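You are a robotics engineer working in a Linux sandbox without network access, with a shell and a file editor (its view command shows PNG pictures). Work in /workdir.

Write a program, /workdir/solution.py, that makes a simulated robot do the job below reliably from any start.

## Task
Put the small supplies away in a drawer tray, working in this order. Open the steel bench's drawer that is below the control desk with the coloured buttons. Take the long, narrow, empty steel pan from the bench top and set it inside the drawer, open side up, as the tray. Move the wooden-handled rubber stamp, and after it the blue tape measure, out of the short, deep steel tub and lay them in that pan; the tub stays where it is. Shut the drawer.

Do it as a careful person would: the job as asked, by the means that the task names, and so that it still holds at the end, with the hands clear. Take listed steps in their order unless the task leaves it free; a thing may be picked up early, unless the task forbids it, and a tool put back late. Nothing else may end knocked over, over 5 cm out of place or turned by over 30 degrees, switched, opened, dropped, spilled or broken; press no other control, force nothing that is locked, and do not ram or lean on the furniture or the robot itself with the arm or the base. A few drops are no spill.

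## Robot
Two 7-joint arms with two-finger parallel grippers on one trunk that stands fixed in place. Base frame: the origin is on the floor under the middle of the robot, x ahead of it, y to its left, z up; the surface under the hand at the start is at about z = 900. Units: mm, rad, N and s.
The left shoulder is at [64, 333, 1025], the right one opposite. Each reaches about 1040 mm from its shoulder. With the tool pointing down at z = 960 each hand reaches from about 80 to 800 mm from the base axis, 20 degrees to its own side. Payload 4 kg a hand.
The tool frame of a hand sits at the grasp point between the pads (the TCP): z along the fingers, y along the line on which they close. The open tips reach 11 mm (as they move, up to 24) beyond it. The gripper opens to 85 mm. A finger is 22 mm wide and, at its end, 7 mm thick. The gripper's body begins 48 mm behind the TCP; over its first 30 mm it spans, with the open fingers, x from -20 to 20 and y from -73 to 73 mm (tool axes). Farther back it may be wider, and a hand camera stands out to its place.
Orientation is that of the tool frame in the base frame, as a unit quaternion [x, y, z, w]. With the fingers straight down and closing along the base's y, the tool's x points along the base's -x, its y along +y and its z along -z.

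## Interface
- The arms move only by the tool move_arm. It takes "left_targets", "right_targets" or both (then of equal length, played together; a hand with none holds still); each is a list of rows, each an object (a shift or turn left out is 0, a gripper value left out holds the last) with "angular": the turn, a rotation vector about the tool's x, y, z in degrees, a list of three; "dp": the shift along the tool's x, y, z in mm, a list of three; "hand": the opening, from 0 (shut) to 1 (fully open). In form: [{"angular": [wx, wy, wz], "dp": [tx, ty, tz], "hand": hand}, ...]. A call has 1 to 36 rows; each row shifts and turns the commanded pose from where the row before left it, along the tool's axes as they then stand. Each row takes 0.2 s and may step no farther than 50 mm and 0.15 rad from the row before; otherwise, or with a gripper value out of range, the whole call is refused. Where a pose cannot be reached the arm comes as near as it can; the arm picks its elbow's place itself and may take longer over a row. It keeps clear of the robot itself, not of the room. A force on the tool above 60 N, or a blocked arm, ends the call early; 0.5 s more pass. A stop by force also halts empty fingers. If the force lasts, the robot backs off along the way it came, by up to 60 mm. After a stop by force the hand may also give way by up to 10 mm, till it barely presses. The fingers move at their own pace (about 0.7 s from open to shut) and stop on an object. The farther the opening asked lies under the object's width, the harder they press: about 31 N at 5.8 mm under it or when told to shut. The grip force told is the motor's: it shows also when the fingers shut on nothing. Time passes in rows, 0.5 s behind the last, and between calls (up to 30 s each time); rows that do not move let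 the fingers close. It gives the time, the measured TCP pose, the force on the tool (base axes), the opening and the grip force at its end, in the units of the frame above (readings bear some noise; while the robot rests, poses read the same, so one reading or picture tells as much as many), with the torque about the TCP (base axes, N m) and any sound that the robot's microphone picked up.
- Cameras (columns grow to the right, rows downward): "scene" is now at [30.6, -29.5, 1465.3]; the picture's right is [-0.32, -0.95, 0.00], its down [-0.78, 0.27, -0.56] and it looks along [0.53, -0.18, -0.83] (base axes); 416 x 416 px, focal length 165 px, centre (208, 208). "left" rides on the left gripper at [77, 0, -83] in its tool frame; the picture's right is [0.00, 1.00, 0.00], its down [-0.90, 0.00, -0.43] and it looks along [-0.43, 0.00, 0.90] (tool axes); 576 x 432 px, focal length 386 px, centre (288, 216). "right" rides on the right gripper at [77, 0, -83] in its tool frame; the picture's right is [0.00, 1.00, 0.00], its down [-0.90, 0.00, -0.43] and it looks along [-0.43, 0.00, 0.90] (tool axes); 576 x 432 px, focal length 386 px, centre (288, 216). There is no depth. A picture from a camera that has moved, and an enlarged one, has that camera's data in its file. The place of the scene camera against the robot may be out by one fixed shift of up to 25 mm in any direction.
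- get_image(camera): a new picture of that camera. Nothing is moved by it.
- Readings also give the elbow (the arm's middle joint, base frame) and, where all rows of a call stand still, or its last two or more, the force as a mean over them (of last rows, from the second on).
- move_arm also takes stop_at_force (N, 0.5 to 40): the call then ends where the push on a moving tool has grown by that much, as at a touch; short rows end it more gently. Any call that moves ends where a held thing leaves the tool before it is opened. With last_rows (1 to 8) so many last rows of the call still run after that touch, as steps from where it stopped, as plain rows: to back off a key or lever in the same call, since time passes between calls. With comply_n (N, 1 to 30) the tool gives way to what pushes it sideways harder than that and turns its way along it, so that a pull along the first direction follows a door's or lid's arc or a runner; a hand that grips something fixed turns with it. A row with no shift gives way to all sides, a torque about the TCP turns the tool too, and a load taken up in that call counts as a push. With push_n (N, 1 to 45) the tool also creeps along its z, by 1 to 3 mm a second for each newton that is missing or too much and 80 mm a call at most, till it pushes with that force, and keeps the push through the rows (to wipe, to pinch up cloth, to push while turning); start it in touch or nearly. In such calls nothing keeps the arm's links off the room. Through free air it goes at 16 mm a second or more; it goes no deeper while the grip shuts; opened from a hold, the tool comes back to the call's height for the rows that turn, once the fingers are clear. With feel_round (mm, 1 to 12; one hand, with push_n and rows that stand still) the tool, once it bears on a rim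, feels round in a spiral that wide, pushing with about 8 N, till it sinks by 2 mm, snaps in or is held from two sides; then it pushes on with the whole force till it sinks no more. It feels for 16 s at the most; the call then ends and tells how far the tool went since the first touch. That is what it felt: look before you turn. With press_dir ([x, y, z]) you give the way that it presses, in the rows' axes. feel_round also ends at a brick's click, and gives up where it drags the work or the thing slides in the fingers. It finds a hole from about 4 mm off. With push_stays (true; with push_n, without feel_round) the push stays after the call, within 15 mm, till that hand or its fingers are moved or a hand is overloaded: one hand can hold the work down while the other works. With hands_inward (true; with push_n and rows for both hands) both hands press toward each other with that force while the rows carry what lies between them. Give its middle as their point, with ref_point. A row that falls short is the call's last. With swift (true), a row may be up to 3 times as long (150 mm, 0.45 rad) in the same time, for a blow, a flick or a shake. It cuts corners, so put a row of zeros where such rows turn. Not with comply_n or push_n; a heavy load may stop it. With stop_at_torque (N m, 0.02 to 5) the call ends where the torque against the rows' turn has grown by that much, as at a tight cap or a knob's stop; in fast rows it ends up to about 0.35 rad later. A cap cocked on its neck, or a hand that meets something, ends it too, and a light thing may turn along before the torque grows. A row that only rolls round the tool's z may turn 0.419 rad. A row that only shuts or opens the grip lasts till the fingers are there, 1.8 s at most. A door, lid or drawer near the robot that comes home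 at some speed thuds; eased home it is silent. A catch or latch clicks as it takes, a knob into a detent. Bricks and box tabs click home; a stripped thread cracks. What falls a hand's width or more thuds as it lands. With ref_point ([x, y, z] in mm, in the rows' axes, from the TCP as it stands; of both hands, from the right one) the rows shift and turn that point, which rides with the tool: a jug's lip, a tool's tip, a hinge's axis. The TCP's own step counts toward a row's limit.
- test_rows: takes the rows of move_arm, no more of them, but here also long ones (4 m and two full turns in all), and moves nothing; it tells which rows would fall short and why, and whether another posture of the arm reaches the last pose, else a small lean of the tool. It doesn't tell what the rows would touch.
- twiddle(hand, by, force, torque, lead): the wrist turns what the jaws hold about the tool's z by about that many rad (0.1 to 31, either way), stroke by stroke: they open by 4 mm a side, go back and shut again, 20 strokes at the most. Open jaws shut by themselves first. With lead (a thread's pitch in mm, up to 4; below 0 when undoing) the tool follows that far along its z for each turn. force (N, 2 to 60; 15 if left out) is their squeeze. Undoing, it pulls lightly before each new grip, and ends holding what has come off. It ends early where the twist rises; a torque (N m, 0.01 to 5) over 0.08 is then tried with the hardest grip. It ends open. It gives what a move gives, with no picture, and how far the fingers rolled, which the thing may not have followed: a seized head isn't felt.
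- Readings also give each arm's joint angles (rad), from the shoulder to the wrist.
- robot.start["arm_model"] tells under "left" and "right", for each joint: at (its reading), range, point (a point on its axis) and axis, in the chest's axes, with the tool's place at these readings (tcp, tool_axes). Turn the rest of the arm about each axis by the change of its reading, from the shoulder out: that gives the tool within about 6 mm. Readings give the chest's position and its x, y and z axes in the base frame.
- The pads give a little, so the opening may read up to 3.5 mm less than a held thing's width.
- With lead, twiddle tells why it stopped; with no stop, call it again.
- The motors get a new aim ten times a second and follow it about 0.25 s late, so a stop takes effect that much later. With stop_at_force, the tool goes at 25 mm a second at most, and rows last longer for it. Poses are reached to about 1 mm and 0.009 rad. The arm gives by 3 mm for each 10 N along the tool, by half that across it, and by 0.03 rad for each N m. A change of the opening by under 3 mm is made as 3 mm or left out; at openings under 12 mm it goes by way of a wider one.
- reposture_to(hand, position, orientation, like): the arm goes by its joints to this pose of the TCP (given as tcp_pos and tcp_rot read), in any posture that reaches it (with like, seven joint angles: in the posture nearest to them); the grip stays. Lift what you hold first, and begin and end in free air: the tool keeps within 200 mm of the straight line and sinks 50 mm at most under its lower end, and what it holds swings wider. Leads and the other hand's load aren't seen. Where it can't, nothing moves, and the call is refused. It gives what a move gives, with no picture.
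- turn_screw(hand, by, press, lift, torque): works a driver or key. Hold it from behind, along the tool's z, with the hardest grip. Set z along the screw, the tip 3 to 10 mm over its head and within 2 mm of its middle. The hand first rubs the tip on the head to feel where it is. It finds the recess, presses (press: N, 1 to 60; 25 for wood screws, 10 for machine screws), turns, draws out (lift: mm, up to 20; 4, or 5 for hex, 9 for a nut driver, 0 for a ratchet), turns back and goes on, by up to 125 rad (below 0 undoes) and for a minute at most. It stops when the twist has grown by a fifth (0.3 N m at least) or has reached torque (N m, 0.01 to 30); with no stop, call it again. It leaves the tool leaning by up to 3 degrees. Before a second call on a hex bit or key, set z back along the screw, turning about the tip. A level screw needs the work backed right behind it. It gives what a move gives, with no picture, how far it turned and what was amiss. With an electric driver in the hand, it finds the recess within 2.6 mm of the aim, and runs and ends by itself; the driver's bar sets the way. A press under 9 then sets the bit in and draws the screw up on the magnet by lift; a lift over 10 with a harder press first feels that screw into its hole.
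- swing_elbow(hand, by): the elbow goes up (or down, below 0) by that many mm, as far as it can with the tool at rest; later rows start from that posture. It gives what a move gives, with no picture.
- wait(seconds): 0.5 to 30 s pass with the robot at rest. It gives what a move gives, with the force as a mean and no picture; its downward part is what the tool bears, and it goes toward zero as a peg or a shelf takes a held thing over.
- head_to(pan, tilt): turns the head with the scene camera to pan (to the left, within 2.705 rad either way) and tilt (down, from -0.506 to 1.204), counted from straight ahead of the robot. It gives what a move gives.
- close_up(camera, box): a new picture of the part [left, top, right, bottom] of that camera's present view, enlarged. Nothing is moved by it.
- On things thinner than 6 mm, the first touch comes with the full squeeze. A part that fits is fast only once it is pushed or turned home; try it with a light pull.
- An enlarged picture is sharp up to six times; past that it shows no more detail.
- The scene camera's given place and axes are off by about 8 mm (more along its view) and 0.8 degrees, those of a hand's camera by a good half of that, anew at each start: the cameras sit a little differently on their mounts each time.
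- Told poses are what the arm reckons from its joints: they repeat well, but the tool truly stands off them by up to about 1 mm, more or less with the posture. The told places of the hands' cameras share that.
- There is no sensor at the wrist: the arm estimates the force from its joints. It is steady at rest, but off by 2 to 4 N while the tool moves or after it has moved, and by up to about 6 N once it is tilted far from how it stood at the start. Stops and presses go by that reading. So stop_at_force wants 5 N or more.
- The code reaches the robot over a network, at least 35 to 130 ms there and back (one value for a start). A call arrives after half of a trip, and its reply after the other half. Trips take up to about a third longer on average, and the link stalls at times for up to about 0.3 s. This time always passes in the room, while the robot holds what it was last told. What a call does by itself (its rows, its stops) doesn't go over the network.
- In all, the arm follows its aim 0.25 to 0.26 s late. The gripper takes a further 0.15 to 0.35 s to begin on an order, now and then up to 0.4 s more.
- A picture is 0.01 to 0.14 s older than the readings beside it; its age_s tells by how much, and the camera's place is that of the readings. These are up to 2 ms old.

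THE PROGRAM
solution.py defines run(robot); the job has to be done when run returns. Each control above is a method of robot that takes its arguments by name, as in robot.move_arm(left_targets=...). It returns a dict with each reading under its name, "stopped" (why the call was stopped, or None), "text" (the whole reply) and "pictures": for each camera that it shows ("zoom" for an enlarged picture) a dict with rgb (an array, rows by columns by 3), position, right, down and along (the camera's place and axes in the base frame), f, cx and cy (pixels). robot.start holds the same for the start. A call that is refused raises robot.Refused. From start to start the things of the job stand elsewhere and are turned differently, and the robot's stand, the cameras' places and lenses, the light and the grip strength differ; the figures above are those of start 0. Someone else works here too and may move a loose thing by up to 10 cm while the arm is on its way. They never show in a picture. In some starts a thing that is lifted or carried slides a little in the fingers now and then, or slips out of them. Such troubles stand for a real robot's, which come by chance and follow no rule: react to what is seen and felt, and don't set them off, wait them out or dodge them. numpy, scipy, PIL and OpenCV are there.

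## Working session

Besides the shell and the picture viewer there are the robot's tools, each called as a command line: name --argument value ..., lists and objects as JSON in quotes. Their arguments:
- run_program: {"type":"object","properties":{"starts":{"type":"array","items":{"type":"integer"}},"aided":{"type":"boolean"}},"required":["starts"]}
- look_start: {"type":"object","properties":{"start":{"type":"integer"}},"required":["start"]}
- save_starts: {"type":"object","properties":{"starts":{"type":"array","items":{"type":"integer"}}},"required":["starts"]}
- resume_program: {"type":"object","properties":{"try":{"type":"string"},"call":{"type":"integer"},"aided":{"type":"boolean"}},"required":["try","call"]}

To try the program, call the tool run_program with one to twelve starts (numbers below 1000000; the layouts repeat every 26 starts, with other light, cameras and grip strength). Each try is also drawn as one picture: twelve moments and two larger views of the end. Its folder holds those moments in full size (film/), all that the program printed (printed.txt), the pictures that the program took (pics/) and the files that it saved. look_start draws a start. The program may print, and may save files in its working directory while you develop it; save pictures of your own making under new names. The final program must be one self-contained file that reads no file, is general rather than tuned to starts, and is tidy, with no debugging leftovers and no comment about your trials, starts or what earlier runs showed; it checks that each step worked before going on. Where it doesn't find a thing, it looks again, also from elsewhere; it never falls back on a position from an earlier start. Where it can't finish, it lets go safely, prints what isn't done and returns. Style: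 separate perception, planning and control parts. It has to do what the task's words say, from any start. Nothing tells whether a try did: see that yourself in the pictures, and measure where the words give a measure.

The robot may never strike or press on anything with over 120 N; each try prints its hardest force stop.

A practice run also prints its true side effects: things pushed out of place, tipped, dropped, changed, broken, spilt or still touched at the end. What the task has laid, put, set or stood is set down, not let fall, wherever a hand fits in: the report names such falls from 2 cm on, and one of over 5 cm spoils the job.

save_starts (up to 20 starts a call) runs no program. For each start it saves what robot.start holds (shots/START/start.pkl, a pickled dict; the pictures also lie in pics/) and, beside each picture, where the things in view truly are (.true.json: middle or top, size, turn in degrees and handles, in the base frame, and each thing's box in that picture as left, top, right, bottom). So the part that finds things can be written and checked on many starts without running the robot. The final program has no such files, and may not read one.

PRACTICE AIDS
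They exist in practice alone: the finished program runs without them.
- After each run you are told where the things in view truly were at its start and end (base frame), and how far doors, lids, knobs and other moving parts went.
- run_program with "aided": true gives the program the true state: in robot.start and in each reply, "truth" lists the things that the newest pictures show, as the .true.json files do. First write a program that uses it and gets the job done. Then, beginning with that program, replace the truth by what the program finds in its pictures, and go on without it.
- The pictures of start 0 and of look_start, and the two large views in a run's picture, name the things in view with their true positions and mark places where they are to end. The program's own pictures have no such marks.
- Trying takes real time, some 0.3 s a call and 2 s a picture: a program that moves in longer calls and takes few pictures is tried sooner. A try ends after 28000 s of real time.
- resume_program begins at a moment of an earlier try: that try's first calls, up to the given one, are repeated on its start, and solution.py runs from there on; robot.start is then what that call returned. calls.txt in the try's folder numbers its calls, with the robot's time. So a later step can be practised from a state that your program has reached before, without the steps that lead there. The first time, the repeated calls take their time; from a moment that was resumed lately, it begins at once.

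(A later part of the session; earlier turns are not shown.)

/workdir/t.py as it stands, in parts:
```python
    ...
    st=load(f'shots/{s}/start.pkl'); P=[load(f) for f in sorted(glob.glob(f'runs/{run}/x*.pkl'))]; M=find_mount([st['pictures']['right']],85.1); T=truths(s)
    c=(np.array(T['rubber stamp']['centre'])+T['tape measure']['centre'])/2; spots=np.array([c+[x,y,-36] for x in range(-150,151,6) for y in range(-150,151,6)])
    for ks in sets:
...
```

```bash
cd /workdir && head -c 29000 dev/p2_planning.py
```

```text
# ======================================================================================
# Planning
# ======================================================================================

FAR = 60.0              # clearances beyond this do not matter
LINK_RADIUS = 48.0
SHOULDER, ELBOW, WRIST, FLANGE = 1, 3, 5, 6
WRIST_BEHIND_TCP = 309.5
PARKED = np.array([-1.22, -0.15, 0.0, 1.5, 0.0, 1.79, 0.0])
TILTS = np.unique(np.outer((-1, 1), (0, 0.18, 0.33, 0.45, 0.53, 0.6, 0.68, 0.76)))
OTHER = {'left': 'right', 'right': 'left'}


# ---- What stands in the way: each solid is a function that gives the distance of points from it

def block(frame, *bounds):
    low, high = np.reshape(bounds, (3, 2)).T

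    def distance(points):
        over = np.abs(to_local(frame, points) - (low + high) / 2) - (high - low) / 2
        return np.linalg.norm(np.maximum(over, 0), axis=-1) + np.minimum(over.max(axis=-1), 0)
    return distance


def from_segment(points, first, last):
    share = ((points - first) * (last - first)).sum(axis=-1) / np.square(last - first).sum(axis=-1)
    return np.linalg.norm(points - first - np.clip(share, 0, 1)[..., None] * (last - first), axis=-1)


def rod(first, last, radius):
    return lambda points: from_segment(points, np.asarray(first, float), np.asarray(last, float)) - radius


def shell(vessel, frame):
    profile = np.array([(1, vessel.height - 3), (vessel.flange - 1, vessel.height - 1), (vessel.floor_inset, 3), (150, 3)])

    def distance(points):
        local = to_local(frame, points)
        section = np.stack([vessel.inset(local), local[..., 2]], -1)
        return np.min([from_segment(section, a, b) for a, b in zip(profile, profile[1:])], axis=0) - 1
    return distance


def solid(thing, frame):
    if isinstance(thing, Vessel):
        return shell(thing, frame)
    parts = [block(frame, *np.column_stack([corners.min(axis=0), corners.max(axis=0)]).ravel())
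             for corners, kind in thing.parts if kind != LABEL]
    return lambda points: np.min([part(points) for part in parts], axis=0)


def is_low(frame):
    """Whether a thing in this pose is down in the drawer rather than on the bench."""
    return frame[2, 3] < BENCH_UNDERSIDE


@dataclass
class Scene:
    """What is known of the room: the bench's frame, how far the drawer is out, and where the things are."""
    bench: np.ndarray = None
    opening: float = 0.0
    places: dict = field(default_factory=dict)
    rolls: list = field(default_factory=list)

    def drawer(self, opening=None):
        """The drawer's frame; it is the bench's frame when the drawer is shut."""
        return self.bench @ pose(place=(self.opening if opening is None else opening) * Y)

    def slide_to(self, opening):
        """Notes how far the drawer is out now; what lies in it goes along."""
        shift, self.opening = (opening - self.opening) * self.bench[:3, 1], opening
        self.places.update({thing: shifted(frame, shift) for thing, frame in self.places.items() if is_low(frame)})

    def widest_opening(self):
        """How far the drawer can come out before its runners end or its front nears the robot."""
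        slab, front = block(np.eye(4), *SLAB), np.linspace(-1, 1, 60)[:, None] * FRONT_HALF_WIDTH * X
        front = front + [0, FRONT_OUTSIDE, SLAB[5] - 10]
        free = [d for d in np.arange(0, DRAWER_TRAVEL - 45) if slab(to_base(self.drawer(d), front)).min() > 7]
        return float(np.argmax(np.diff([*free, np.inf]) > 1)) if free else 0.0

    def supports(self, centre, reach):
        """A grid of spots round the centre on which a small thing could rest: in the vessels, the drawer or on the bench."""
        marks = np.arange(-reach, reach + 1, 6.0)
        spots = np.array([(centre[0] + x, centre[1] + y, 0) for x, y in product(marks, marks)])
        x, y, _ = to_local(self.bench, spots).T
        in_drawer = (np.abs(x) < DRAWER_HALF_WIDTH) & (y > BENCH_EDGE - 70) & (y < self.opening + FRONT_INSIDE)
        for a, b, _ in self.rolls:
            in_drawer &= np.hypot(x - a, y - self.opening - b) > ROLL_RADIUS
        spots = np.vstack([spots[(y < BENCH_EDGE) & (y > DESK[3])] + BENCH_Z * UP, spots[in_drawer] + DRAWER_FLOOR * UP])
        for vessel in {PAN, TUB} & set(self.places):
            local = to_local(self.places[vessel], spots)
            spots[(vessel.inset(local) > vessel.floor_inset) & (np.abs(local[:, 2]) < 10), 2] += vessel.floor_thickness
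        return spots

    def pan_is_stowed(self):
        """Whether the pan stands on the drawer's floor, where it can be filled from above."""
        rim = to_local(self.bench, to_base(self.places[PAN], PAN.ring(PAN.flange, PAN.height)))
        return rim[:, 2].max() < DRAWER_FLOOR + PAN.height + 10 and rim[:, 1].min() > BENCH_EDGE - 25

    def is_in_pan(self, supply):
        local = to_local(self.places[PAN], to_base(self.places[supply], supply.corners))
        return PAN.inset(local.mean(axis=0)) > PAN.floor_inset and local[:, 2].min() < 25

    def furniture(self):
        if self.bench is None:
            return [lambda points: np.minimum(points[..., 2] - 1060, 800 - np.linalg.norm(points[..., :2], axis=-1))]
        return [block(self.bench, BENCH_RIGHT_END, 2000, -1500, BENCH_EDGE, BENCH_UNDERSIDE, BENCH_Z),
                block(self.bench, *DESK), block(self.bench, *CASE), block(self.bench, *CASE_FLAPS),
                block(self.bench, 330, 2000, -1500, BENCH_EDGE - 20, BENCH_Z, BENCH_Z + 90)]

    def drawer_solids(self):
        if self.bench is None:
            return []
        frame, half = self.drawer(), DRAWER_HALF_WIDTH
        handle = to_base(frame, [(-90, FRONT_OUTSIDE, BAR_Z), (-90, 0, BAR_Z), (90, 0, BAR_Z), (90, FRONT_OUTSIDE, BAR_Z)])
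        return [block(frame, -FRONT_HALF_WIDTH, FRONT_HALF_WIDTH, FRONT_INSIDE, FRONT_OUTSIDE, 715, FRONT_TOP),
                block(frame, -half, half, -560, FRONT_INSIDE, 715, DRAWER_FLOOR),
                block(frame, half, half + 15, -560, FRONT_INSIDE, 715, FRONT_TOP),
                block(frame, -half - 15, -half, -560, FRONT_INSIDE, 715, FRONT_TOP),
                *(rod(first, last, BAR_THICKNESS / 2) for first, last in zip(handle, handle[1:])),
                *(block(frame, x - ROLL_RADIUS, x + ROLL_RADIUS, y - ROLL_RADIUS, y + ROLL_RADIUS, 715, top)
                  for x, y, top in self.rolls)]

    def solids(self, without=None):
        """All that is in the way, but for one thing or, given DRAWER, the drawer with what is in it."""
        things = [solid(thing, frame) for thing, frame in self.places.items()
                  if thing is not without and not (without is DRAWER and is_low(frame))]
        return self.furniture() + things + ([] if without is DRAWER else self.drawer_solids())

    def solids_on_routes(self):
        """The same with a layer on the bench as high as its loose things, wherever they may be by now."""
        if self.bench is None:
            return self.solids()
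        return self.solids() + [block(self.bench, BENCH_RIGHT_END, 2000, -1500, BENCH_EDGE - 30, BENCH_Z, BENCH_Z + 82)]


def clearance(solids, points, radii):
    """The least gap between each set of balls (... x balls x 3) and the solids."""
    return np.minimum(np.min([(distance(points) - radii).min(axis=-1) for distance in solids], axis=0), FAR)


def tightness(gaps):
    """What it costs to pass something this closely."""
    return 0.3 * np.maximum(9 - gaps, 0)


@cache
def hand_balls(opening, spacing):
    """Balls (x, y, z, radius) in the tool frame that cover the hand; those of the fingers are points on their skin."""
    half, tip = opening / 2, fingertip(opening)
    skin = [(half, tip - 30), (half, tip), (half + 7, tip), (half + 12, tip - 6), (half + 12, tip - 35),
            (half + 31, tip - 41), (half + 35, tip - 49), (62 + 7 * opening / WIDEST, -76)]
    marks = np.vstack([resample(skin, spacing)[0], skin[1:]])
    balls = [(across * (11 if z > tip - 37 else 14), way * y, z, 0)
             for (y, z), across, way in product(marks, (-1, 0, 1) if spacing < 10 else (-1, 1), (-1, 1))]
    balls += [(0, y, -72, 24) for y in (-44, -22, 0, 22, 44)] + [(0, 0, z, 42) for z in (-110, -135, -160)]
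    balls += [(83, y, -99, 21) for y in (-11, 11)] + [(55, 0, -105, 18), (-40, 0, -92, 17), (-40, 0, -110, 17)]
    return np.array(balls + [(62, y, -142, 27) for y in (-25, 0, 25)], float)


def load_balls(thing, hold):
    """Points on a held thing (hold is its pose in the tool frame), but for those near what it stands on."""
    if isinstance(thing, Vessel):
        rings = thing.ring(0, thing.height), thing.ring(thing.flange, thing.height - 8), thing.ring(thing.floor_inset - 3, 12)
        points = np.vstack([resample(ring, 22)[0] for ring in rings])
    else:
        points = thing.corners[::2]
    return np.column_stack([to_base(hold, points), np.zeros(len(points))])


def placed(balls, tools):
    """The balls' middles for each of these tool poses."""
    return balls[..., :3] @ np.swapaxes(tools[..., :3, :3], -1, -2) + tools[..., None, :3, 3]


# ---- The arms

class Kinematics:
    """Forward and inverse kinematics of one arm, for many postures at once."""

    def __init__(self, start, side):
        model = start['arm_model'][side]
        chest, axes = np.array(start['chest position']), np.array(start['chest axes'])
        self.at = np.array(model['at'])
        self.low, self.high = np.array(model['range']).T
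        self.points = chest + np.array(model['point']) @ axes
        self.axes = np.array([unit(axis) for axis in np.array(model['axis']) @ axes])
        self.tool = pose(Rotation.from_matrix((np.array(model['tool_axes']) @ axes).T).as_matrix(),
                         chest + np.array(model['tcp']) @ axes)
        self.skews = np.array([np.cross(np.eye(3), axis) for axis in self.axes])

    def forward(self, postures):
        """Tool poses, joint points and joint axes of these postures."""
        angles = np.atleast_2d(postures) - self.at
        frames = np.tile(np.eye(4), (len(angles), 1, 1))
        points, axes = np.empty((2, len(angles), 7, 3))
        for joint, skew in enumerate(self.skews):
            rot, angle = frames[:, :3, :3], angles[:, joint, None, None]
            points[:, joint], axes[:, joint] = rot @ self.points[joint] + frames[:, :3, 3], rot @ self.axes[joint]
            frames[:, :3, :3] = rot @ (np.eye(3) + np.sin(angle) * skew + (1 - np.cos(angle)) * (skew @ skew))
            frames[:, :3, 3] = points[:, joint] - frames[:, :3, :3] @ self.points[joint]
        return frames @ self.tool, points, axes

    def solve(self, postures, tools, rounds, margin):
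        """Damped least squares from these postures to these tool poses; also tells which of them arrived."""
        low, high = self.low + margin, self.high - margin
        for step in range(rounds + 1):
            now, points, axes = self.forward(postures)
            spin = Rotation.from_matrix(tools[..., :3, :3] @ now[:, :3, :3].transpose(0, 2, 1)).as_rotvec()
            error = np.hstack([(tools[..., :3, 3] - now[:, :3, 3]) / 300, spin])
            size = np.linalg.norm(error, axis=1)
            if step == rounds or size.max() < 1e-3:
                return postures, size < 4e-3
            slopes = np.concatenate([np.cross(axes, now[:, None, :3, 3] - points) / 300, axes], axis=2)
            for _ in range(2):
                gram = slopes.transpose(0, 2, 1) @ slopes + (1e-4 + 0.05 * size[:, None, None] ** 2) * np.eye(6)
                change = (slopes @ np.linalg.solve(gram, error[..., None]))[..., 0]
                stuck = ((postures <= low) & (change < 0)) | ((postures >= high) & (change > 0))
                if not stuck.any():
                    break
                slopes = slopes * ~stuck[..., None]
            change *= np.minimum(1, 0.5 / np.maximum(np.abs(change).max(axis=1, keepdims=True), 1e-9))
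            postures = np.clip(postures + change, low, high)

    def leeway(self, postures):
        return np.minimum(postures - self.low, self.high - postures).min(axis=-1)

    def apart(self, first, second):
        """How far any joint or corner of the hand lies between two postures."""
        tools, joints, _ = self.forward(np.array([first, second]))
        points = np.hstack([joints, placed(100 * np.eye(3), tools)])
        return np.linalg.norm(points[0] - points[1], axis=1).max()

    def stretch(self, tools):
        """Distance from the shoulder to the wrist for these tool poses."""
        return np.linalg.norm(tools[..., :3, 3] - WRIST_BEHIND_TCP * tools[..., :3, 2] - self.points[SHOULDER], axis=-1)

    def clearance(self, postures, solids, balls):
        """The least gap of the links and of these balls on the tool from the solids and from the upper arm."""
        tools, joints, _ = self.forward(postures)
        links = [np.linspace(joints[:, a], joints[:, b], count, axis=1)[:, skip:]
                 for a, b, count, skip in ((SHOULDER, ELBOW, 7, 3), (ELBOW, WRIST, 6, 1), (WRIST, FLANGE, 4, 1))]
        least = clearance(solids, np.hstack(links), LINK_RADIUS)
        upper_arm = rod(joints[:, None, SHOULDER], joints[:, None, ELBOW], LINK_RADIUS)
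        return np.minimum(least, clearance([*solids, upper_arm], placed(balls, tools), balls[..., 3]))


@dataclass
class Hold:
    """A tool pose in a thing's frame, with the opening to come with and the width that is gripped."""
    tool: np.ndarray
    opening: float
    width: float
    cost: float


@dataclass
class Stroke:
    """Tool poses to pass through in straight moves. The hand holds something from `grip` to `release`."""
    poses: list
    cost: float
    opening: float = WIDEST
    width: float = 0.0
    grip: int = 0
    release: int = 0
    hold: np.ndarray = None
    load: np.ndarray = None

    @property
    def parting(self):
        """The opening with which the hand lets go."""
        return min(self.width + 20, self.opening)


@dataclass
class Plan:
    side: str
    stroke: Stroke
    posture: np.ndarray
    cost: float


class Planner:
    """Picks the arm, the posture and the stroke for a step, and finds routes between postures."""
    LEAST_GAP = 1.5

    def __init__(self, start, scene):
        self.arms = {side: Kinematics(start, side) for side in SIDES}
        self.scene = scene
        self.random = np.random.default_rng(0)

    def body(self, side, other_posture=PARKED):
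        """The robot's own solids as one arm meets them."""
        tools, joints, _ = self.arms[OTHER[side]].forward(other_posture)
        chain = [joints[0, SHOULDER], joints[0, ELBOW], joints[0, WRIST], tools[0, :3, 3]]
        return [block(np.eye(4), *SLAB), rod((0, 0, 700), (0, 0, 1400), 35), rod((0, 0, 1420), (10, 0, 1480), 75),
                *(rod(arm.points[SHOULDER] - 300 * UP, arm.points[SHOULDER], 52) for arm in self.arms.values()),
                *(rod(first, last, radius) for first, last, radius in zip(chain, chain[1:], (55, 55, 75)))]

    def strain(self, side, tools):
        """What it costs an arm to be stretched or folded as far as these runs of tool poses need."""
        stretch = self.arms[side].stretch(tools)
        least, most = stretch.min(axis=-1), stretch.max(axis=-1)
        cost = 0.03 * (np.maximum(most - 690, 0) + np.maximum(340 - least, 0))
        return np.where((least > 262) & (most < 729), cost, np.inf)

    def hold_costs(self, holds, thing, frame, level):
        """What each hold costs on a thing in this pose: the hand needs room, and an arm has to lift it to the level."""
        frames = np.array([frame, lifted(thing, frame, level)])
        runs = frames @ np.array([hold.tool for hold in holds])[:, None]
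        costs = [hold.cost for hold in holds] + np.min([self.strain(side, runs) for side in SIDES], axis=0)
        costs[np.argsort(costs)[3000:]] = np.inf
        solids = self.scene.solids(thing if isinstance(thing, Supply) else None)
        solids = [distance for distance in solids if distance(frame[:3, 3] + 100 * UP) < 260]
        openings = np.array([hold.opening for hold in holds])
        for opening, (back, spacing) in product(set(openings), ((0, 100), (0, 6), (15, 6), (35, 6))):
            chosen, balls = np.isfinite(costs) & (openings == opening), hand_balls(opening, spacing)
            if chosen.any():
                gaps = clearance(solids, placed(balls - [0, 0, back, 0], runs[chosen, 0]), balls[:, 3])
                costs[chosen] += np.where(gaps < self.LEAST_GAP, np.inf, (back == 0) * tightness(gaps) / 2)
        return costs

    def carries(self, thing, holds, goals, levels, postures):
        """Plans that take a thing, by one of the best of these holds, to one of the goals."""
        start = self.scene.places[thing]
        costs = self.hold_costs(holds, thing, start, levels[0][0])
        holds = [holds[i] for i in np.argsort(costs)[:100] if np.isfinite(costs[i])]
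        return self.plans(carry_strokes(thing, start, holds, goals, levels), postures, thing)

    def hand_gap(self, stroke, handled, step):
        """The least gap that the hand and its load keep along a stroke, tried at steps of this length."""
        poses, around, others = np.array(stroke.poses), self.scene.solids(), self.scene.solids(handled)
        slab = [block(np.eye(4), *SLAB)]

        def least(first, last, solids, balls):
            legs = (between(poses[i:i + 1], poses[i + 1:i + 2], step, step / 150)[:, 0] for i in range(first, last))
            return clearance(solids + slab, placed(balls, np.vstack([poses[first:first + 1], *legs])), balls[:, 3]).min()

        empty = hand_balls(stroke.opening, 6)
        if stroke.release == 0:
            return least(0, len(poses) - 1, around, empty)
        gaps = [least(0, stroke.grip, others if isinstance(handled, Supply) else around, empty) if stroke.grip else FAR,
                least(stroke.release, len(poses) - 1, others, hand_balls(stroke.parting, 6))]
        if min(gaps) >= self.LEAST_GAP:
            gaps.append(least(stroke.grip, stroke.release, others, hand_balls(stroke.width, 12)))
            if stroke.load is not None:
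                gaps.append(least(stroke.grip + 1, stroke.release, others, stroke.load))
        return min(gaps)

    def follow(self, side, strokes, seeds):
        """Runs the arm through each stroke from its seed posture: the first postures, and what each costs."""
        arm, poses = self.arms[side], np.array([stroke.poses for stroke in strokes])
        solids = self.scene.furniture() + self.body(side)
        firsts, fine = arm.solve(seeds, poses[:, 0], 30, 0.1)
        costs, alive = np.full(len(seeds), np.inf), np.nonzero(fine)[0]
        now, leeway, gaps = firsts[alive], arm.leeway(firsts), np.full(len(seeds), FAR)
        balls = hand_balls(WIDEST, 100)[-14:]
        for leg in range(poses.shape[1]):
            for tools in between(poses[:, max(leg - 1, 0)], poses[:, leg], 45, 0.16):
                if len(alive) == 0:
                    return firsts, costs
                before = now
                now, fine = arm.solve(now, tools[alive], 5, 0.02)
                leeway[alive] = np.minimum(leeway[alive], arm.leeway(now))
                gaps[alive] = np.minimum(gaps[alive], arm.clearance(now, solids, balls) + 10)
                fine &= (gaps[alive] > 12) & (leeway[alive] > 0.05) & (np.abs(now - before).max(axis=1) < 0.6)
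                now, alive = now[fine], alive[fine]
        costs[alive] = 8 * np.maximum(0.35 - leeway[alive], 0) + 0.03 * np.maximum(45 - gaps[alive], 0)
        return firsts, costs

    def plans(self, strokes, postures, handled=None):
        """Ways to make one of the strokes, cheapest first."""
        queue = []
        for side in SIDES if strokes else ():
            strains = self.strain(side, np.array([stroke.poses for stroke in strokes]))
            change = 0.12 * np.abs(postures[OTHER[side]] - PARKED).sum()
            queue += [(stroke.cost + strain + change, side, stroke)
                      for stroke, strain in zip(strokes, strains) if np.isfinite(strain)]
        queue.sort(key=lambda item: item[0])
        found, gaps, batches = [], {}, 0
        while queue and not (found and (batches >= 3 or min(plan.cost for plan in found) < queue[0][0] + 0.6)):
            batch = []
            while queue and len(batch) < 20:
                cost, side, stroke = queue.pop(0)
                if id(stroke) not in gaps:
                    rough = self.hand_gap(stroke, handled, 1000)
                    gaps[id(stroke)] = rough if rough < self.LEAST_GAP else self.hand_gap(stroke, handled, 12)
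                if gaps[id(stroke)] >= self.LEAST_GAP:
                    batch.append((cost + tightness(gaps[id(stroke)]), side, stroke))
            for side in SIDES:
                found += self.postured([item for item in batch if item[1] == side], postures[side])
            batches += bool(found)
        return sorted(found, key=lambda plan: plan.cost)

    def postured(self, items, posture):
        """The best posture in which to begin each of these strokes of one arm."""
        if not items:
            return []
        side, count = items[0][1], 14
        seeds = self.random.uniform([-3, -1.2, -3, 0.4, -3, -2, -3], [3, 1.2, 3, 2.2, 3, 2, 3], (len(items), count, 7))
        seeds[:, 1:count // 2] = 0.6 * posture + 0.4 * seeds[:, 1:count // 2]
        seeds[:, 0] = posture
        strokes = [stroke for _, _, stroke in items for _ in range(count)]
        firsts, costs = self.follow(side, strokes, seeds.reshape(-1, 7))
        costs = (costs + 0.12 * np.abs(firsts - posture).sum(axis=1)).reshape(-1, count)
        return [Plan(side, stroke, firsts[i * count + costs[i].argmin()], cost + costs[i].min())
                for i, (cost, _, stroke) in enumerate(items) if np.isfinite(costs[i].min())]

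    def route(self, side, postures, goal, balls):
        """Postures that lead to the goal in straight joint moves, clear of everything; None if none are found."""
        arm, start = self.arms[side], postures[side]
        solids = self.scene.solids_on_routes() + self.body(side, postures[OTHER[side]])
        ends = np.array([start, goal])
        end_tools, end_gaps = arm.forward(ends)[0], np.minimum(arm.clearance(ends, solids, balls), 12) - 2

        def free(path):
            away = np.linalg.norm(arm.forward(path)[0][:, None, :3, 3] - end_tools[:, :3, 3], axis=-1)
            return arm.clearance(path, solids, balls) >= np.minimum((end_gaps + 0.2 * away).min(axis=1), 35)

        raised = [arm.solve(ends, np.array([shifted(tool, rise * UP) for tool in end_tools]), 12, 0.05)[0]
                  for rise in (70, 160)]
        mixes = np.linspace(start, goal, 160) + self.random.normal(size=(160, 7)) * np.tile([[0.25], [0.6]], (80, 1))
        nodes = np.clip(np.vstack([*raised, PARKED, mixes]), arm.low + 0.05, arm.high - 0.05)
        nodes = np.vstack([ends, nodes[free(nodes)]])
        lengths, passed = np.linalg.norm(nodes[:, None] - nodes, axis=-1) ** 1.1 + 0.5, set()
        for _ in range(150):
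            before, path = dijkstra(lengths, indices=1, return_predecessors=True)[1], [0]
            while path[-1] > 1 or len(path) == 1:
                path.append(before[path[-1]])
            if path[-1] < 0:
                break
            for a, b in set(zip(path, path[1:])) - passed:
                if not free(np.linspace(nodes[a], nodes[b], int(np.abs(nodes[a] - nodes[b]).max() / 0.05) + 2)).all():
                    lengths[a, b] = lengths[b, a] = np.inf
                    break
                passed.add((a, b))
            else:
                return nodes[path]
        return None


# ---- Strokes

def headings(count):
    return [turn(UP, 2 * np.pi * i / count) for i in range(count)]


def look_strokes(spot, distance, spread=1.0, apart_from=()):
    """Poses in which a hand's camera looks down on a spot, the steeper the better, and away from earlier views."""
    strokes = []
    for lean, around in [(0, np.eye(3)), *product((0.22 * spread, 0.44 * spread), headings(8))]:
        along = around @ turn(Y, lean) @ -UP
        for heading, nearer in product(headings(8), (1.0, 0.8)):
            place = spot - nearer * distance * along
            if all(np.linalg.norm(place - other) > 0.3 * distance for other in apart_from):
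                rot = tool_axes(along, heading @ Y) @ CAMERA_AXES
                strokes.append(Stroke([pose(rot, place - rot @ CAMERA_PLACE)], 4 * lean + 5 * (1 - nearer)))
    return strokes


def slide_strokes(scene, target):
    """Takes the drawer's handle from above and in front, and slides the drawer to the target or part of the way."""
    strokes, drawer, whole = [], scene.drawer(), target - scene.opening
    for short, tilt, swivel, offset, flip in product((0, 25, 60, abs(whole) / 2), (0.35, 0.55, 0.72, 0.9, 1.1),
                                                     (0, -0.35, 0.35), (0, -40, 40), (1, -1)):
        if short and short > abs(whole) - 20:
            continue
        closing = turn(X, -tilt) @ Y
        pointing = turn(closing, swivel) @ turn(X, -tilt) @ -UP
        grasp = drawer @ pose(tool_axes(pointing, flip * closing), np.array([offset, 0, BAR_Z]) - 4 * pointing)
        end = shifted(grasp, (whole - np.sign(whole) * short) * drawer[:3, 1])
        cost = 1.5 * abs(tilt - 0.6) + 1.5 * abs(swivel) + abs(offset) / 100 + short / (14 if target else 6)
        strokes.append(Stroke([backed(grasp, 65), grasp, end, backed(end, 65)], cost, 34.0, BAR_THICKNESS, 1, 2))
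    return strokes


def pan_holds():
    """Holds astride the pan's wall and leaning with it, so that the pan hangs level."""
    holds, slope = [], turn(Y, 0.32)
    for quarter, swivel, flip in product(range(4), (0, -0.25, 0.25, -0.45, 0.45, -0.6, 0.6, -0.75, 0.75, -0.95, 0.95), (1, -1)):
        depth = 30 if abs(swivel) < 0.5 else 30 - 36 * (abs(swivel) - 0.45)
        rim = np.array([(PAN.width if quarter % 2 else PAN.length) / 2 - 7, 0, PAN.height])
        tool = pose(tool_axes(slope @ turn(X, swivel) @ -UP, flip * slope @ X), rim + depth * slope @ -UP)
        cost = 2 * abs(swivel) + 0.2 * (30 - depth) + 0.5 * (quarter % 2)
        holds += [Hold(upright(0, 0, 0, quarter * np.pi / 2) @ tool, opening, 13.0, cost + (50 - opening) / 10)
                  for opening in (50.0, 34.0)]
    return holds


def supply_holds(supply, frame):
    """Holds on a supply from above; those deep in the fingers, central and upright cost least."""
    holds, up = [], frame[2, :3]
    for pinch in supply.pinches:
        if abs(pinch.closing @ up) > 0.5 or ((supply.corners - pinch.spot) @ up).max() > 40:
            continue
        above = unit(up - pinch.closing * (pinch.closing @ up))
        aside = np.cross(above, pinch.closing)
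        shares = [(0, 0), (0.5, 0), (1, 0), (0.4, 0.4), (0.4, -0.4), (0.7, 0.7), (0.7, -0.7)]
        offsets = np.unique((shares @ np.array([above, aside]) * pinch.slack).round(), axis=0)
        for tilt, flip in product(TILTS, (1, -1)):
            axes = tool_axes(turn(pinch.closing, tilt) @ -above, flip * pinch.closing)
            for offset, back, play in product(offsets, (0, 0.35, 0.7), (16, 8)):
                place = pinch.spot + offset - back * fingertip(pinch.width) * axes[:, 2]
                cost = (pinch.cost + 1.5 * abs(tilt) + 0.8 * (axes[:, 0] @ up < -0.1) + 0.04 * abs(offset @ above)
                        + 0.08 * abs(offset @ aside) + 2.5 * back ** 2 + 0.08 * (16 - play))
                holds.append(Hold(pose(axes, place), min(pinch.width + play, WIDEST), pinch.width, cost))
    return holds


def lifted(thing, frame, level):
    """A thing's pose with its bottom raised to a level; a supply that is far out leans in, which spares reach."""
    rise = max(level - thing.bottom(frame), 2)
    lean = np.clip(np.linalg.norm(frame[:2, 3]) - 650, 0, 220) * rise / 80000 if isinstance(thing, Supply) else 0
    leaning = pose(turn(unit(np.cross(frame[:3, 3], UP)), lean) @ frame[:3, :3], frame[:3, 3])
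    return shifted(leaning, (thing.bottom(frame) + rise - thing.bottom(leaning)) * UP)


def carried(thing, start, goal, level, spin):
    """Poses of a thing that is lifted to a level, carried and turned by `spin` about the vertical, and lowered."""
    path = [pose(turn(UP, (share - 1) * spin) @ goal[:3, :3], (1 - share) * start[:3, 3] + share * goal[:3, 3])
            for share in (1 / 3, 2 / 3, 1)]
    return np.array([start, *(lifted(thing, frame, level) for frame in (start, *path)), goal])


def spin_between(start, goal):
    """The turn about the vertical that brings one pose nearest to another."""
    change = goal[:3, :3] @ start[:3, :3].T
    return np.arctan2(change[1, 0] - change[0, 1], change[0, 0] + change[1, 1])


def carry_strokes(thing, start, holds, goals, levels):
    """Strokes that take a thing from the start and set it down at one of the goals."""
    strokes = []
    paths = [(carried(thing, start, goal, level, spin), goal_cost + level_cost + 0.35 * abs(spin))
             for (goal, goal_cost), (level, level_cost) i
```

```bash
cd /workdir && tail -c +29001 dev/p2_planning.py; cat sm.sh lg.sh; ls runs | tail -30
```

```text
n product(goals, levels)
             for spin in spin_between(start, goal) + np.array([0, 2, -2]) * np.pi if abs(spin) < 3.7]
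    for hold in holds:
        in_hand = np.linalg.inv(hold.tool)
        load = load_balls(thing, in_hand)
        load = load[to_base(start @ hold.tool, load[:, :3])[:, 2] > thing.bottom(start) + 10]
        for path, cost in paths:
            poses = list(path @ hold.tool)
            away = [backed(poses[-1], 45), shifted(backed(poses[-1], 45), 50 * UP)]
            lead = [shifted(backed(poses[0], 55), 40 * UP), backed(poses[0], 55)]
            strokes.append(Stroke(lead + poses + away, hold.cost + cost, hold.opening, hold.width, len(lead),
                                  len(lead) + len(poses) - 1, in_hand, load))
    return strokes


def pan_goals(scene):
    """Poses of the pan on the drawer's floor, lengthwise along the front and in the longest free stretch."""
    spare, goals = scene.opening + FRONT_INSIDE - BENCH_EDGE - PAN.width, []
    for behind_front, depth_cost in {min(spare / 2, 30): 0, max(spare - 18, spare / 2): 0.6}.items():
        y = FRONT_INSIDE - behind_front - PAN.width / 2
        taken = sorted([(-DRAWER_HALF_WIDTH,) * 2, (DRAWER_HALF_WIDTH,) * 2,
                        *((a - ROLL_RADIUS, a + ROLL_RADIUS) for a, b, _ in scene.rolls
                          if abs(b - y) < PAN.width / 2 + ROLL_RADIUS + 10)])
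        first, last = max(((a[1], b[0]) for a, b in zip(taken, taken[1:])), key=lambda span: span[1] - span[0])
        slack = max(last - first - PAN.length, 0) / 2
        goals += [(scene.drawer() @ upright((first + last) / 2 + share * slack, y, DRAWER_FLOOR, yaw), depth_cost + abs(share))
                  for share, yaw in product((0, -0.45, 0.45), (0, np.pi))]
    return goals


def awkwardness(scene, frame):
    """How badly the pan stands on the bench for being taken to the drawer."""
    return 1.5 * abs(frame[:3, 0] @ scene.bench[:3, 1]) + abs(np.linalg.norm(frame[:2, 3]) - 640) / 80


def handier_pan_places(scene):
    """Poses of the pan on the bench, with room round them, in which it stands better than now."""
    start, rim, solids, places = scene.places[PAN], resample(PAN.ring(0, PAN.height), 20)[0], scene.solids(PAN), []
    yaws = yaw_of(start) - yaw_of(scene.bench), *np.arange(12) * np.pi / 6
    for x, y, yaw in product(range(-330, 1, 55), (-120, -165, -210), yaws):
        frame = scene.bench @ upright(x, y, BENCH_Z, yaw)
        on_bench = to_local(scene.bench, to_base(frame, rim))[:, 1].max() < BENCH_EDGE
        better = awkwardness(scene, frame) < awkwardness(scene, start) - 0.3 or is_low(start)
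        if on_bench and better and clearance(solids, to_base(frame, rim), 0) > 35:
            places.append((frame, 2 * awkwardness(scene, frame)))
    return sorted(places, key=lambda place: place[1])[:60]


def supply_poses(supply, frame, vessel_frame, spots):
    """Poses of a supply at these spots of a vessel's floor, turned every way, on the side that it has downward now."""
    rest = turn(UP, yaw_of(vessel_frame)) @ max(supply.rests, key=lambda rest: rest[2] @ frame[2, :3])
    return [supply.resting(heading @ rest, *to_base(vessel_frame, (x, y, PAN.floor_thickness)))
            for (x, y), heading in product(spots, headings(8))]


def pan_plans(planner, postures):
    """Plans that take the pan into the drawer or, where that is hard, to a handier place on the bench."""
    holds, levels = pan_holds(), [(BENCH_Z + 35, 0), (BENCH_Z + TUB.height + 18, 1.2)]
    direct = planner.carries(PAN, holds, pan_goals(planner.scene), levels, postures)
    if direct and direct[0].cost < 7:
        return direct
    return planner.carries(PAN, holds, handier_pan_places(planner.scene), levels, postures) or direct


def supply_plans(planner, postures, supply):
    """Plans that take a supply into the pan or, where it is hard to get at, shift it to the middle of the tub."""
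    start, tub = planner.scene.places[supply], planner.scene.places[TUB]
    holds = supply_holds(supply, start)
    level = DRAWER_FLOOR + PAN.height + 20 if is_low(start) else BENCH_Z + TUB.height + 10
    goals = supply_poses(supply, start, planner.scene.places[PAN], ((-52, 0), (52, 0)))
    direct = planner.carries(supply, holds, [(goal, 0.6 * (i % 2)) for i, goal in enumerate(goals)], [(level, 0)], postures)
    if direct and direct[0].cost < 7.5 or TUB.inset(to_local(tub, supply.middle(start))) < 0 or is_low(start):
        return direct
    worst = planner.hold_costs(holds, supply, start, level).min() - 1
    goals = [(goal, cost) for goal in supply_poses(supply, start, tub, ((0, 0), (15, -15)))
             if (cost := planner.hold_costs(holds, supply, goal, level).min()) < worst]
    return planner.carries(supply, holds, goals, [(supply.bottom(start), 0)], postures) or direct
#!/bin/bash
# summary of runs: sm.sh 017
for d in runs/$1_*; do echo "== $d"; grep -h -e PRINT -e 'Traceback' -e 'Error' -e 'REFUSED' -e 'falls short' -e 'held thing' -e 'reposture' -e sound $d/log.txt | cut -c1-190; grep -h -e 'plans [pst]' $d/log.txt | sed -e 's/\[\(-\?[0-9.]*, \)\{6\}-\?[0-9.]*\] //; s/.*plans //; s/ end \[[^]]*\]//; s/grip \[[^,]*,[^,]*,/z/; s/ measure//' | cut -c1-90 | paste -sd'|'; done
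#!/bin/bash
# compact view of a log: lg.sh run [from-pattern]
grep -v -e 'plans None' -e ' route ' -e 'move [a-z]* 1 [01]\.[1-9]' -e 'move [a-z]* 1 1.0' $1/log.txt | sed -e "s/stopped in row/STOP/; s/ (\(left\|right\) hand)//; s/the force on the tool changed by as much.*/force/; s/'stop_at_force'/sf/; s/{} //; s/\[\(-\?[0-9.]*, \)\{6\}-\?[0-9.]*\] //; s/np.float64//" | cut -c1-${2:-170}
009_start2
010_start2
011_start1
012_start0
012_start20
012_start3
012_start5
013_start10
013_start2
013_start4
013_start5
013_start6
013_start7
013_start8
013_start9
014_start3
015_start6
016_start6
017_start11
017_start12
017_start13
017_start14
017_start15
017_start16
017_start17
017_start18
017_start2
017_start4
017_start6
017_start7
```

```bash
cd /workdir && for d in runs/017_*; do echo "== $d"; grep -h -e ' find ' -e ' follow ' $d/log.txt | sed -e 's/^\[[^]]*\] //; s/tape measure/tape/; s/ [0-9.]*s$//' | awk '{printf "%s | ", $0} END {print ""}' | sed -e 's/score //g; s/\[-\?[0-9.]*, -\?[0-9.]*, -\?[0-9.]*\] err/e/g' | cut -c1-900; done | head -c 9000; cat t.py
```

```text
== runs/017_start11
find stamp [12] 0.63 e [0.4, -1.5, -0.5] yaw -0.6 tilt 0/0 | find stamp [12, 13] 0.64 e [-0.1, -1.5, -0.5] yaw 0.4 tilt 0/0 | find tape [12, 13] 0.63 e [-0.1, 0.0, 0.0] yaw 0.4 tilt 0/1 | follow stamp [14] 0.69 e [-0.1, 0.5, -0.5] yaw 7.6 tilt 0/0 | follow stamp [15] 0.73 e [-0.1, 0.5, -0.5] yaw -1.0 tilt 0/0 | find stamp [17] 0.69 e [-0.9, 0.8, -0.5] yaw 0.8 tilt 0/0 | find stamp [17, 18] 0.70 e [-0.9, 0.8, -0.5] yaw 0.6 tilt 0/0 | find tape [17, 18] 0.28 e [-440.4, -11.3, -169.0] yaw -56.5 tilt 0/1 | find tape [19] 0.47 e [-12.6, 8.9, -16.5] yaw 1.4 tilt 90/1 | find tape [19, 20] 0.72 e [-0.1, 0.4, 0.0] yaw -0.4 tilt 0/1 | find stamp [19, 20] 0.00 e [-569.0, -54.0, -739.5] yaw -45.0 tilt 0/0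 | follow tape [21] 0.68 e [-0.1, -0.6, 0.0] yaw -0.4 tilt 0/1 | follow tape [22] 0.64 e [0.4, -0.1, 0.0] yaw 1.0 tilt 0/1 | find tape [24] 0.70 e [0.2, -1.6, 0.0] yaw 0.4 tilt 0/1 | find tape [24, 
== runs/017_start12
find stamp [13] 0.67 e [-1.2, -2.0, -0.5] yaw 0.8 tilt 0/0 | find stamp [13, 14] 0.68 e [-1.7, -2.5, -0.5] yaw 0.0 tilt 0/0 | find tape [13, 14] 0.67 e [-0.2, -0.5, 0.0] yaw 0.4 tilt 0/1 | follow stamp [15] 0.73 e [-1.2, -1.5, -0.5] yaw 4.3 tilt 0/0 | follow stamp [16] 0.73 e [-1.7, -1.5, -0.5] yaw 0.0 tilt 0/0 | find stamp [18] 0.72 e [-1.7, -0.1, -0.5] yaw 0.0 tilt 0/0 | find stamp [18, 19] 0.73 e [-1.7, -0.1, -0.5] yaw 0.0 tilt 0/0 | find tape [18, 19] 0.40 e [-391.2, 46.9, -165.0] yaw 86.9 tilt 19/1 | find tape [20] 0.49 e [-11.5, 7.4, -16.5] yaw 5.7 tilt 90/1 | find tape [20, 21] 0.71 e [-0.5, -0.1, 0.0] yaw 0.0 tilt 0/1 | find stamp [20, 21] 0.00 e [-543.0, -89.0, -739.5] yaw -45.0 tilt 0/0 | follow tape [22] 0.67 e [0.5, -2.1, 0.0] yaw 0.0 tilt 0/1 | follow tape [23] 0.67 e [0.5, -1.1, 0.0] yaw 0.0 tilt 0/1 | find tape [25] 0.72 e [-0.4, -1.9, 0.0] yaw -0.4 tilt 0/1 | find tape [2
== runs/017_start13
find stamp [15] 0.66 e [-0.1, -0.3, -0.5] yaw -2.0 tilt 0/0 | find stamp [15, 16] 0.67 e [-0.1, 0.2, -0.5] yaw -1.0 tilt 0/0 | find tape [15, 16] 0.66 e [-0.6, 1.7, 0.0] yaw 0.4 tilt 0/1 | follow stamp [17] 0.72 e [-1.1, 0.7, -0.5] yaw 0.4 tilt 0/0 | follow stamp [18] 0.71 e [-0.1, 1.7, -0.5] yaw 0.4 tilt 0/0 | find stamp [20] 0.71 e [-1.2, -0.2, -0.5] yaw -1.2 tilt 0/0 | find stamp [20, 21] 0.71 e [-0.7, -0.2, -0.5] yaw -1.2 tilt 0/0 | find tape [20, 21] 0.44 e [-395.2, 46.3, -167.0] yaw -88.5 tilt 17/1 | find tape [22] 0.72 e [-0.9, 1.7, 0.0] yaw 1.9 tilt 0/1 | find tape [22, 23] 0.73 e [-2.4, 2.2, 7.0] yaw -0.4 tilt 2/1 | find stamp [22, 23] 0.00 e [-574.0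, -57.0, -739.5] yaw -47.0 tilt 0/0 | follow tape [24] 0.69 e [-0.4, -0.3, 7.0] yaw -0.4 tilt 2/1 | follow tape [25] 0.69 e [-0.9, 0.2, 7.0] yaw -0.4 tilt 2/1 | find tape [27] 0.73 e [-0.3, -0.3, 0.0] yaw 0.0 tilt 0/1 | find tape [27
== runs/017_start14
find stamp [13] 0.64 e [-1.2, -2.0, -0.5] yaw 0.1 tilt 0/0 | find stamp [13, 14] 0.65 e [-1.7, -2.0, -0.5] yaw -0.3 tilt 0/0 | find tape [13, 14] 0.59 e [0.3, -1.0, 0.0] yaw -0.9 tilt 0/1 | follow stamp [15] 0.69 e [0.3, -1.5, -0.5] yaw -0.3 tilt 0/0 | follow stamp [16] 0.71 e [-1.7, -1.0, -0.5] yaw -6.0 tilt 0/0 | find stamp [18] 0.71 e [-0.4, -1.8, -0.5] yaw 0.0 tilt 0/0 | find stamp [18, 19] 0.70 e [-0.4, -1.8, -0.5] yaw 0.6 tilt 0/0 | find tape [18, 19] 0.28 e [-328.3, -90.6, -185.5] yaw -80.3 tilt 90/1 | find tape [20] 0.64 e [-0.0, -1.7, 0.0] yaw -0.5 tilt 0/1 | find tape [20, 21] 0.65 e [-0.0, -1.7, 0.0] yaw 0.4 tilt 0/1 | find stamp [20, 21] 0.24 e [92.6, -31.6, 137.8] yaw 1.9 tilt 90/0 | follow tape [22] 0.64 e [-0.0, -1.7, 0.0] yaw 0.4 tilt 0/1 | follow tape [23] 0.63 e [-1.0, -1.7, 0.0] yaw 0.4 tilt 0/1 | find tape [25] 0.71 e [-0.8, -1.5, 0.0] yaw 0.4 tilt 0/1 | find tape [25
== runs/017_start15
find stamp [16] 0.61 e [-0.6, -3.5, -0.5] yaw 0.3 tilt 0/0 | find stamp [16, 17] 0.64 e [-0.6, -3.5, -0.5] yaw -1.2 tilt 0/0 | find tape [16, 17] 0.62 e [-0.1, -1.5, 0.0] yaw 1.3 tilt 0/1 | follow stamp [18] 0.73 e [-1.6, -2.5, -0.5] yaw 1.7 tilt 0/0 | follow stamp [19] 0.71 e [-1.6, -2.5, -0.5] yaw -1.2 tilt 0/0 | find stamp [21] 0.67 e [-1.1, -3.3, -0.5] yaw -0.4 tilt 0/0 | find stamp [21, 22] 0.69 e [-1.1, -2.8, -0.5] yaw 0.0 tilt 0/0 | find tape [21, 22] 0.00 e [-794.5, 109.0, -904.0] yaw -38.0 tilt 0/1 | find tape [23] 0.65 e [1.2, -2.6, 0.0] yaw -1.2 tilt 0/1 | find tape [23, 24] 0.65 e [0.2, -2.1, 0.0] yaw -0.8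 tilt 0/1 | find stamp [23, 24] 0.23 e [86.2, -45.1, 137.8] yaw -10.0 tilt 90/0 | follow tape [25] 0.65 e [-0.8, -1.6, 0.0] yaw -0.8 tilt 0/1 | follow tape [26] 0.66 e [-0.3, -1.6, 0.0] yaw -0.8 tilt 0/1 | find tape [28] 0.72 e [0.2, -1.6, 0.0] yaw -0.4 tilt 0/1 | find tape 
== runs/017_start16
find stamp [12] 0.64 e [1.3, -0.1, -0.5] yaw -1.0 tilt 0/0 | find stamp [12, 13] 0.65 e [-0.2, 0.4, -0.5] yaw 0.0 tilt 0/0 | find tape [12, 13] 0.61 e [1.3, 0.9, 0.0] yaw 1.9 tilt 0/1 | follow stamp [14] 0.69 e [0.8, 0.4, -0.5] yaw -1.4 tilt 0/0 | follow stamp [15] 0.72 e [0.8, 0.4, -0.5] yaw 2.9 tilt 0/0 | find stamp [17] 0.65 e [-0.2, -0.4, -0.5] yaw 3.0 tilt 0/0 | find stamp [17, 18] 0.68 e [0.3, 0.1, -0.5] yaw 0.4 tilt 0/0 | find tape [17, 18] 0.43 e [-384.2, -63.4, -185.5] yaw -45.0 tilt 90/1 | find tape [19] 0.72 e [0.9, 1.5, 0.0] yaw -0.4 tilt 0/1 | find tape [19, 20] 0.68 e [1.4, 0.5, 0.0] yaw -0.4 tilt 0/1 | find stamp [19, 20] 0.00 e [-553.0, -19.0, -739.5] yaw -42.0 tilt 0/0 | follow tape [21] 0.62 e [0.4, 0.5, 0.0] yaw -0.4 tilt 0/1 | follow tape [22] 0.60 e [0.4, -0.5, 0.0] yaw -0.4 tilt 0/1 | find tape [24] 0.72 e [0.2, 0.8, 0.0] yaw -0.4 tilt 0/1 | find tape [24, 25] 0.73 
== runs/017_start17
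find stamp [14] 0.65 e [-0.1, -2.9, -0.5] yaw -0.6 tilt 0/0 | find stamp [14, 15] 0.66 e [0.4, -3.4, -0.5] yaw -0.6 tilt 0/0 | find tape [14, 15] 0.61 e [0.9, -1.4, 0.0] yaw 1.0 tilt 0/1 | follow stamp [16] 0.73 e [-1.1, -0.9, -0.5] yaw 3.7 tilt 0/0 | follow stamp [17] 0.71 e [-0.6, -0.4, -0.5] yaw 5.1 tilt 0/0 | find stamp [19] 0.67 e [-2.5, -0.4, -0.5] yaw -0.2 tilt 0/0 | find stamp [19, 20] 0.69 e [-2.0, -0.4, -0.5] yaw -0.2 tilt 0/0 | find tape [19, 20] 0.31 e [-367.0, -43.4, -169.0] yaw -90.0 tilt 0/1 | find tape [21] 0.46 e [-12.9, 8.9, -16.5] yaw 2.9 tilt 90/1 | find tape [21, 22] 0.70 e [-0.9, -0.1, 0.0] yaw 0.4 tilt 0/1 | find stamp [21, 22] 0.00 e [-546.0, -27.0, -739.5] yaw -46.0 tilt 0/0 | follow tape [23] 0.65 e [-0.9, -0.1, 0.0] yaw 0.4 tilt 0/1 | follow tape [24] 0.63 e [-0.9, -0.1, 0.0] yaw 0.4 tilt 0/1 | find tape [26] 0.73 e [0.1, 0.3, 0.0] yaw 0.4 tilt 0/1 | find tape 
== runs/017_start18
find stamp [13] 0.65 e [-0.5, -2.1, -0.5] yaw 0.0 tilt 0/0 | find stamp [13, 14] 0.66 e [0.0, -1.6, -0.5] yaw 0.0 tilt 0/0 | find tape [13, 14] 0.62 e [1.5, 0.9, 0.0] yaw 1.4 tilt 0/1 | follow stamp [15] 0.71 e [-0.5, 0.9, -0.5] yaw 2.9 tilt 0/0 | follow stamp [16] 0.72 e [-1.0, -0.1, -0.5] yaw 1.4 tilt 0/0 | find stamp [18] 0.70 e [-2.3, -0.9, -0.5] yaw -1.4 tilt 0/0 | find stamp [18, 19] 0.71 e [-2.3, 0.1, -0.5] yaw -0.2 tilt 0/0 | find tape [18, 19] 0.51 e [-446.3, -13.9, -169.0] yaw -42.1 tilt 0/1 | find tape [20] 0.70 e [0.1, 0.5, 0.0] yaw 0.4 tilt 0/1 | find tape [20, 21] 0.70 e [0.1, 0.5, 0.0] yaw -0.4 tilt 0/1 | find stamp [20, 21] 0.00 e [-540.0, -87.0, -739.5] yaw -46.0 tilt 0/0 | follow tape [22] 0.65 e [0.1, -0.5, 0.0] yaw -0.4 tilt 0/1 | follow tape [23] 0.63 e [1.1, 0.5, 0.0] yaw 1.0 tilt 0/1 | find tape [25] 0.71 e [-0.2, 0.3, 0.0] yaw 0.4 tilt 0/1 | find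 tape [25, 26] 0.7
== runs/017_start2
find stamp [13] 0.64 e [-0.7, -2.6, -0.5] yaw -0.2 tilt 0/0 | find stamp [13, 14] 0.66 e [-0.7, -2.6, -0.5] yaw -0.2 tilt 0/0 | find tape [13, 14] 0.64 e [-0.2, -0.6, 0.0] yaw 0.4 tilt 0/1 | follow stamp [15] 0.69 e [-1.2, -0.6, -0.5] yaw 5.5 tilt 0/0 | follow stamp [16] 0.69 e [-1.7, -0.6, -0.5] yaw 2.7 tilt 0/0 | find stamp [18] 0.67 e [-2.7, -1.1, -0.5] yaw -1.0 tilt 0/0 | find stamp [18, 19] 0.69 e [-1.7, -1.1, -0.5] yaw -0.4 tilt 0/0 | find tape [18, 19] 0.40 e [-375.7, -59.1, -172.0] yaw -81.7 tilt 13/1 | find tape [20] 0.69 e [-0.8, 0.2, 0.0] yaw -1.0 tilt 0/1 | find tape [20, 21] 0.71 e [-0.8, 0.7, 0.0] yaw -0.6 tilt 0/1 | find stamp [20, 21] 0.00 e [-544.0, -92.0, -739.5] yaw -46.0 tilt 0/0 | follow tape [22] 0.65 e [-0.3, 0.7, 0.0] yaw 0.8 tilt 0/1 | follow tape [23] 0.63 e [0.2, 0.7, 0.0] yaw -0.6 tilt 0/1 | find tape [25] 0.72 e [-1.2, 1.1, 0.0] yaw 0.0 tilt 0/1 | find tape [
== runs/017_start4
find stamp [13] 0.66 e [-2.7, -1.5, -0.5] yaw -0.6 tilt 0/0 | find stamp [13, 14] 0.68 e [-2.2, -2.0, -0.5] yaw -0.8 tilt 0/0 | find tape [13, 14] 0.66 e [-1.2, -0.0, 0.0] yaw -0.4 tilt 0/1 | follow stamp [15] 0.73 e [-1.7, -0.0, -0.5] yaw 2.0 tilt 0/0 | follow stamp [16] 0.74 e [-2.2, -0.5, -0.5] yaw 3.5 tilt 0/0 | find stamp [18] 0.72 e [-2.1, -1.9, -0.5] yaw 0.1 tilt 0/0 | find stamp [18, 19] 0.73 e [-2.1, -2.4, -0.5] yaw 1.1 tilt 0/0 | find tape [18, 19] 0.41 e [-399.1, -10.9, -169.0] yaw 89.8 tilt 10/1 | find tape [20] 0.71 e [-1.8, -0.7, 0.0] yaw 0.4 tilt 0/1 | find tape [20, 21] 0.71 e [-1.8, -0.7, 0.0] yaw 0.0 tilt 0/1 | find stamp [20, 21] 0.00 e [-545.0, -92.0, -739.5] yaw -exec(open('dev/ev.py').read())
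ims=[]
for run,s,sets in(('010_start2',2,[[0,1],[0],[1]]),('007_start3',3,[[6,7],[7]]),('004_start0',0,[[3,4]])):
    st=load(f'shots/{s}/start.pkl'); P=[load(f) for f in sorted(glob.glob(f'runs/{run}/x*.pkl'))]; M=find_mount([st['pictures']['right']],85.1); T=truths(s)
    c=(np.array(T['rubber stamp']['centre'])+T['tape measure']['centre'])/2; spots=np.array([c+[x,y,-36] for x in range(-150,151,6) for y in range(-150,151,6)])
    for ks in sets:
        pics=[handpic(P[k],P[k]['state'],'right',M) for k in ks]
        for sup,nm in((STAMP,'rubber stamp'),(TAPE,'tape measure')):
            t=time.time(); r=find_supply(pics,sup,spots); tr=upright(*T[nm]['centre'][:2],904,np.radians(T[nm]['yaw']))
            print(s,ks,nm,err(r.frame,tr),round(r.frame[2,3],1),round(r.frame[2,2],2),round(r.score,2),round(time.time()-t,1))
            p=pics[-1]; m=sup.middle(r.frame); ims.append(crop(p,drawsup(p,sup,r.frame),m))
            cm=np.dstack([p.colour('blue'),p.colour('dark')*.4,p.colour('wood')]); ims.append(crop(p,(cm*255).astype(np.uint8),m))
mont(ims,8,'v/a.png')
for s in(0,):
    P=[load(f) for f in sorted(glob.glob(f'runs/004_start0/x*.pkl'))]
    for k in(0,1,2):
        p=Picture(P[k]); d=find_desk(p); print(None if d is None else err(d,bench_true(0)),{c:[to_local(bench_true(0),x)[:2].round().tolist() for _,x in blobs(p,c,6,110)][:3] for c in DESK_BUTTONS} if k==2 else '')
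```

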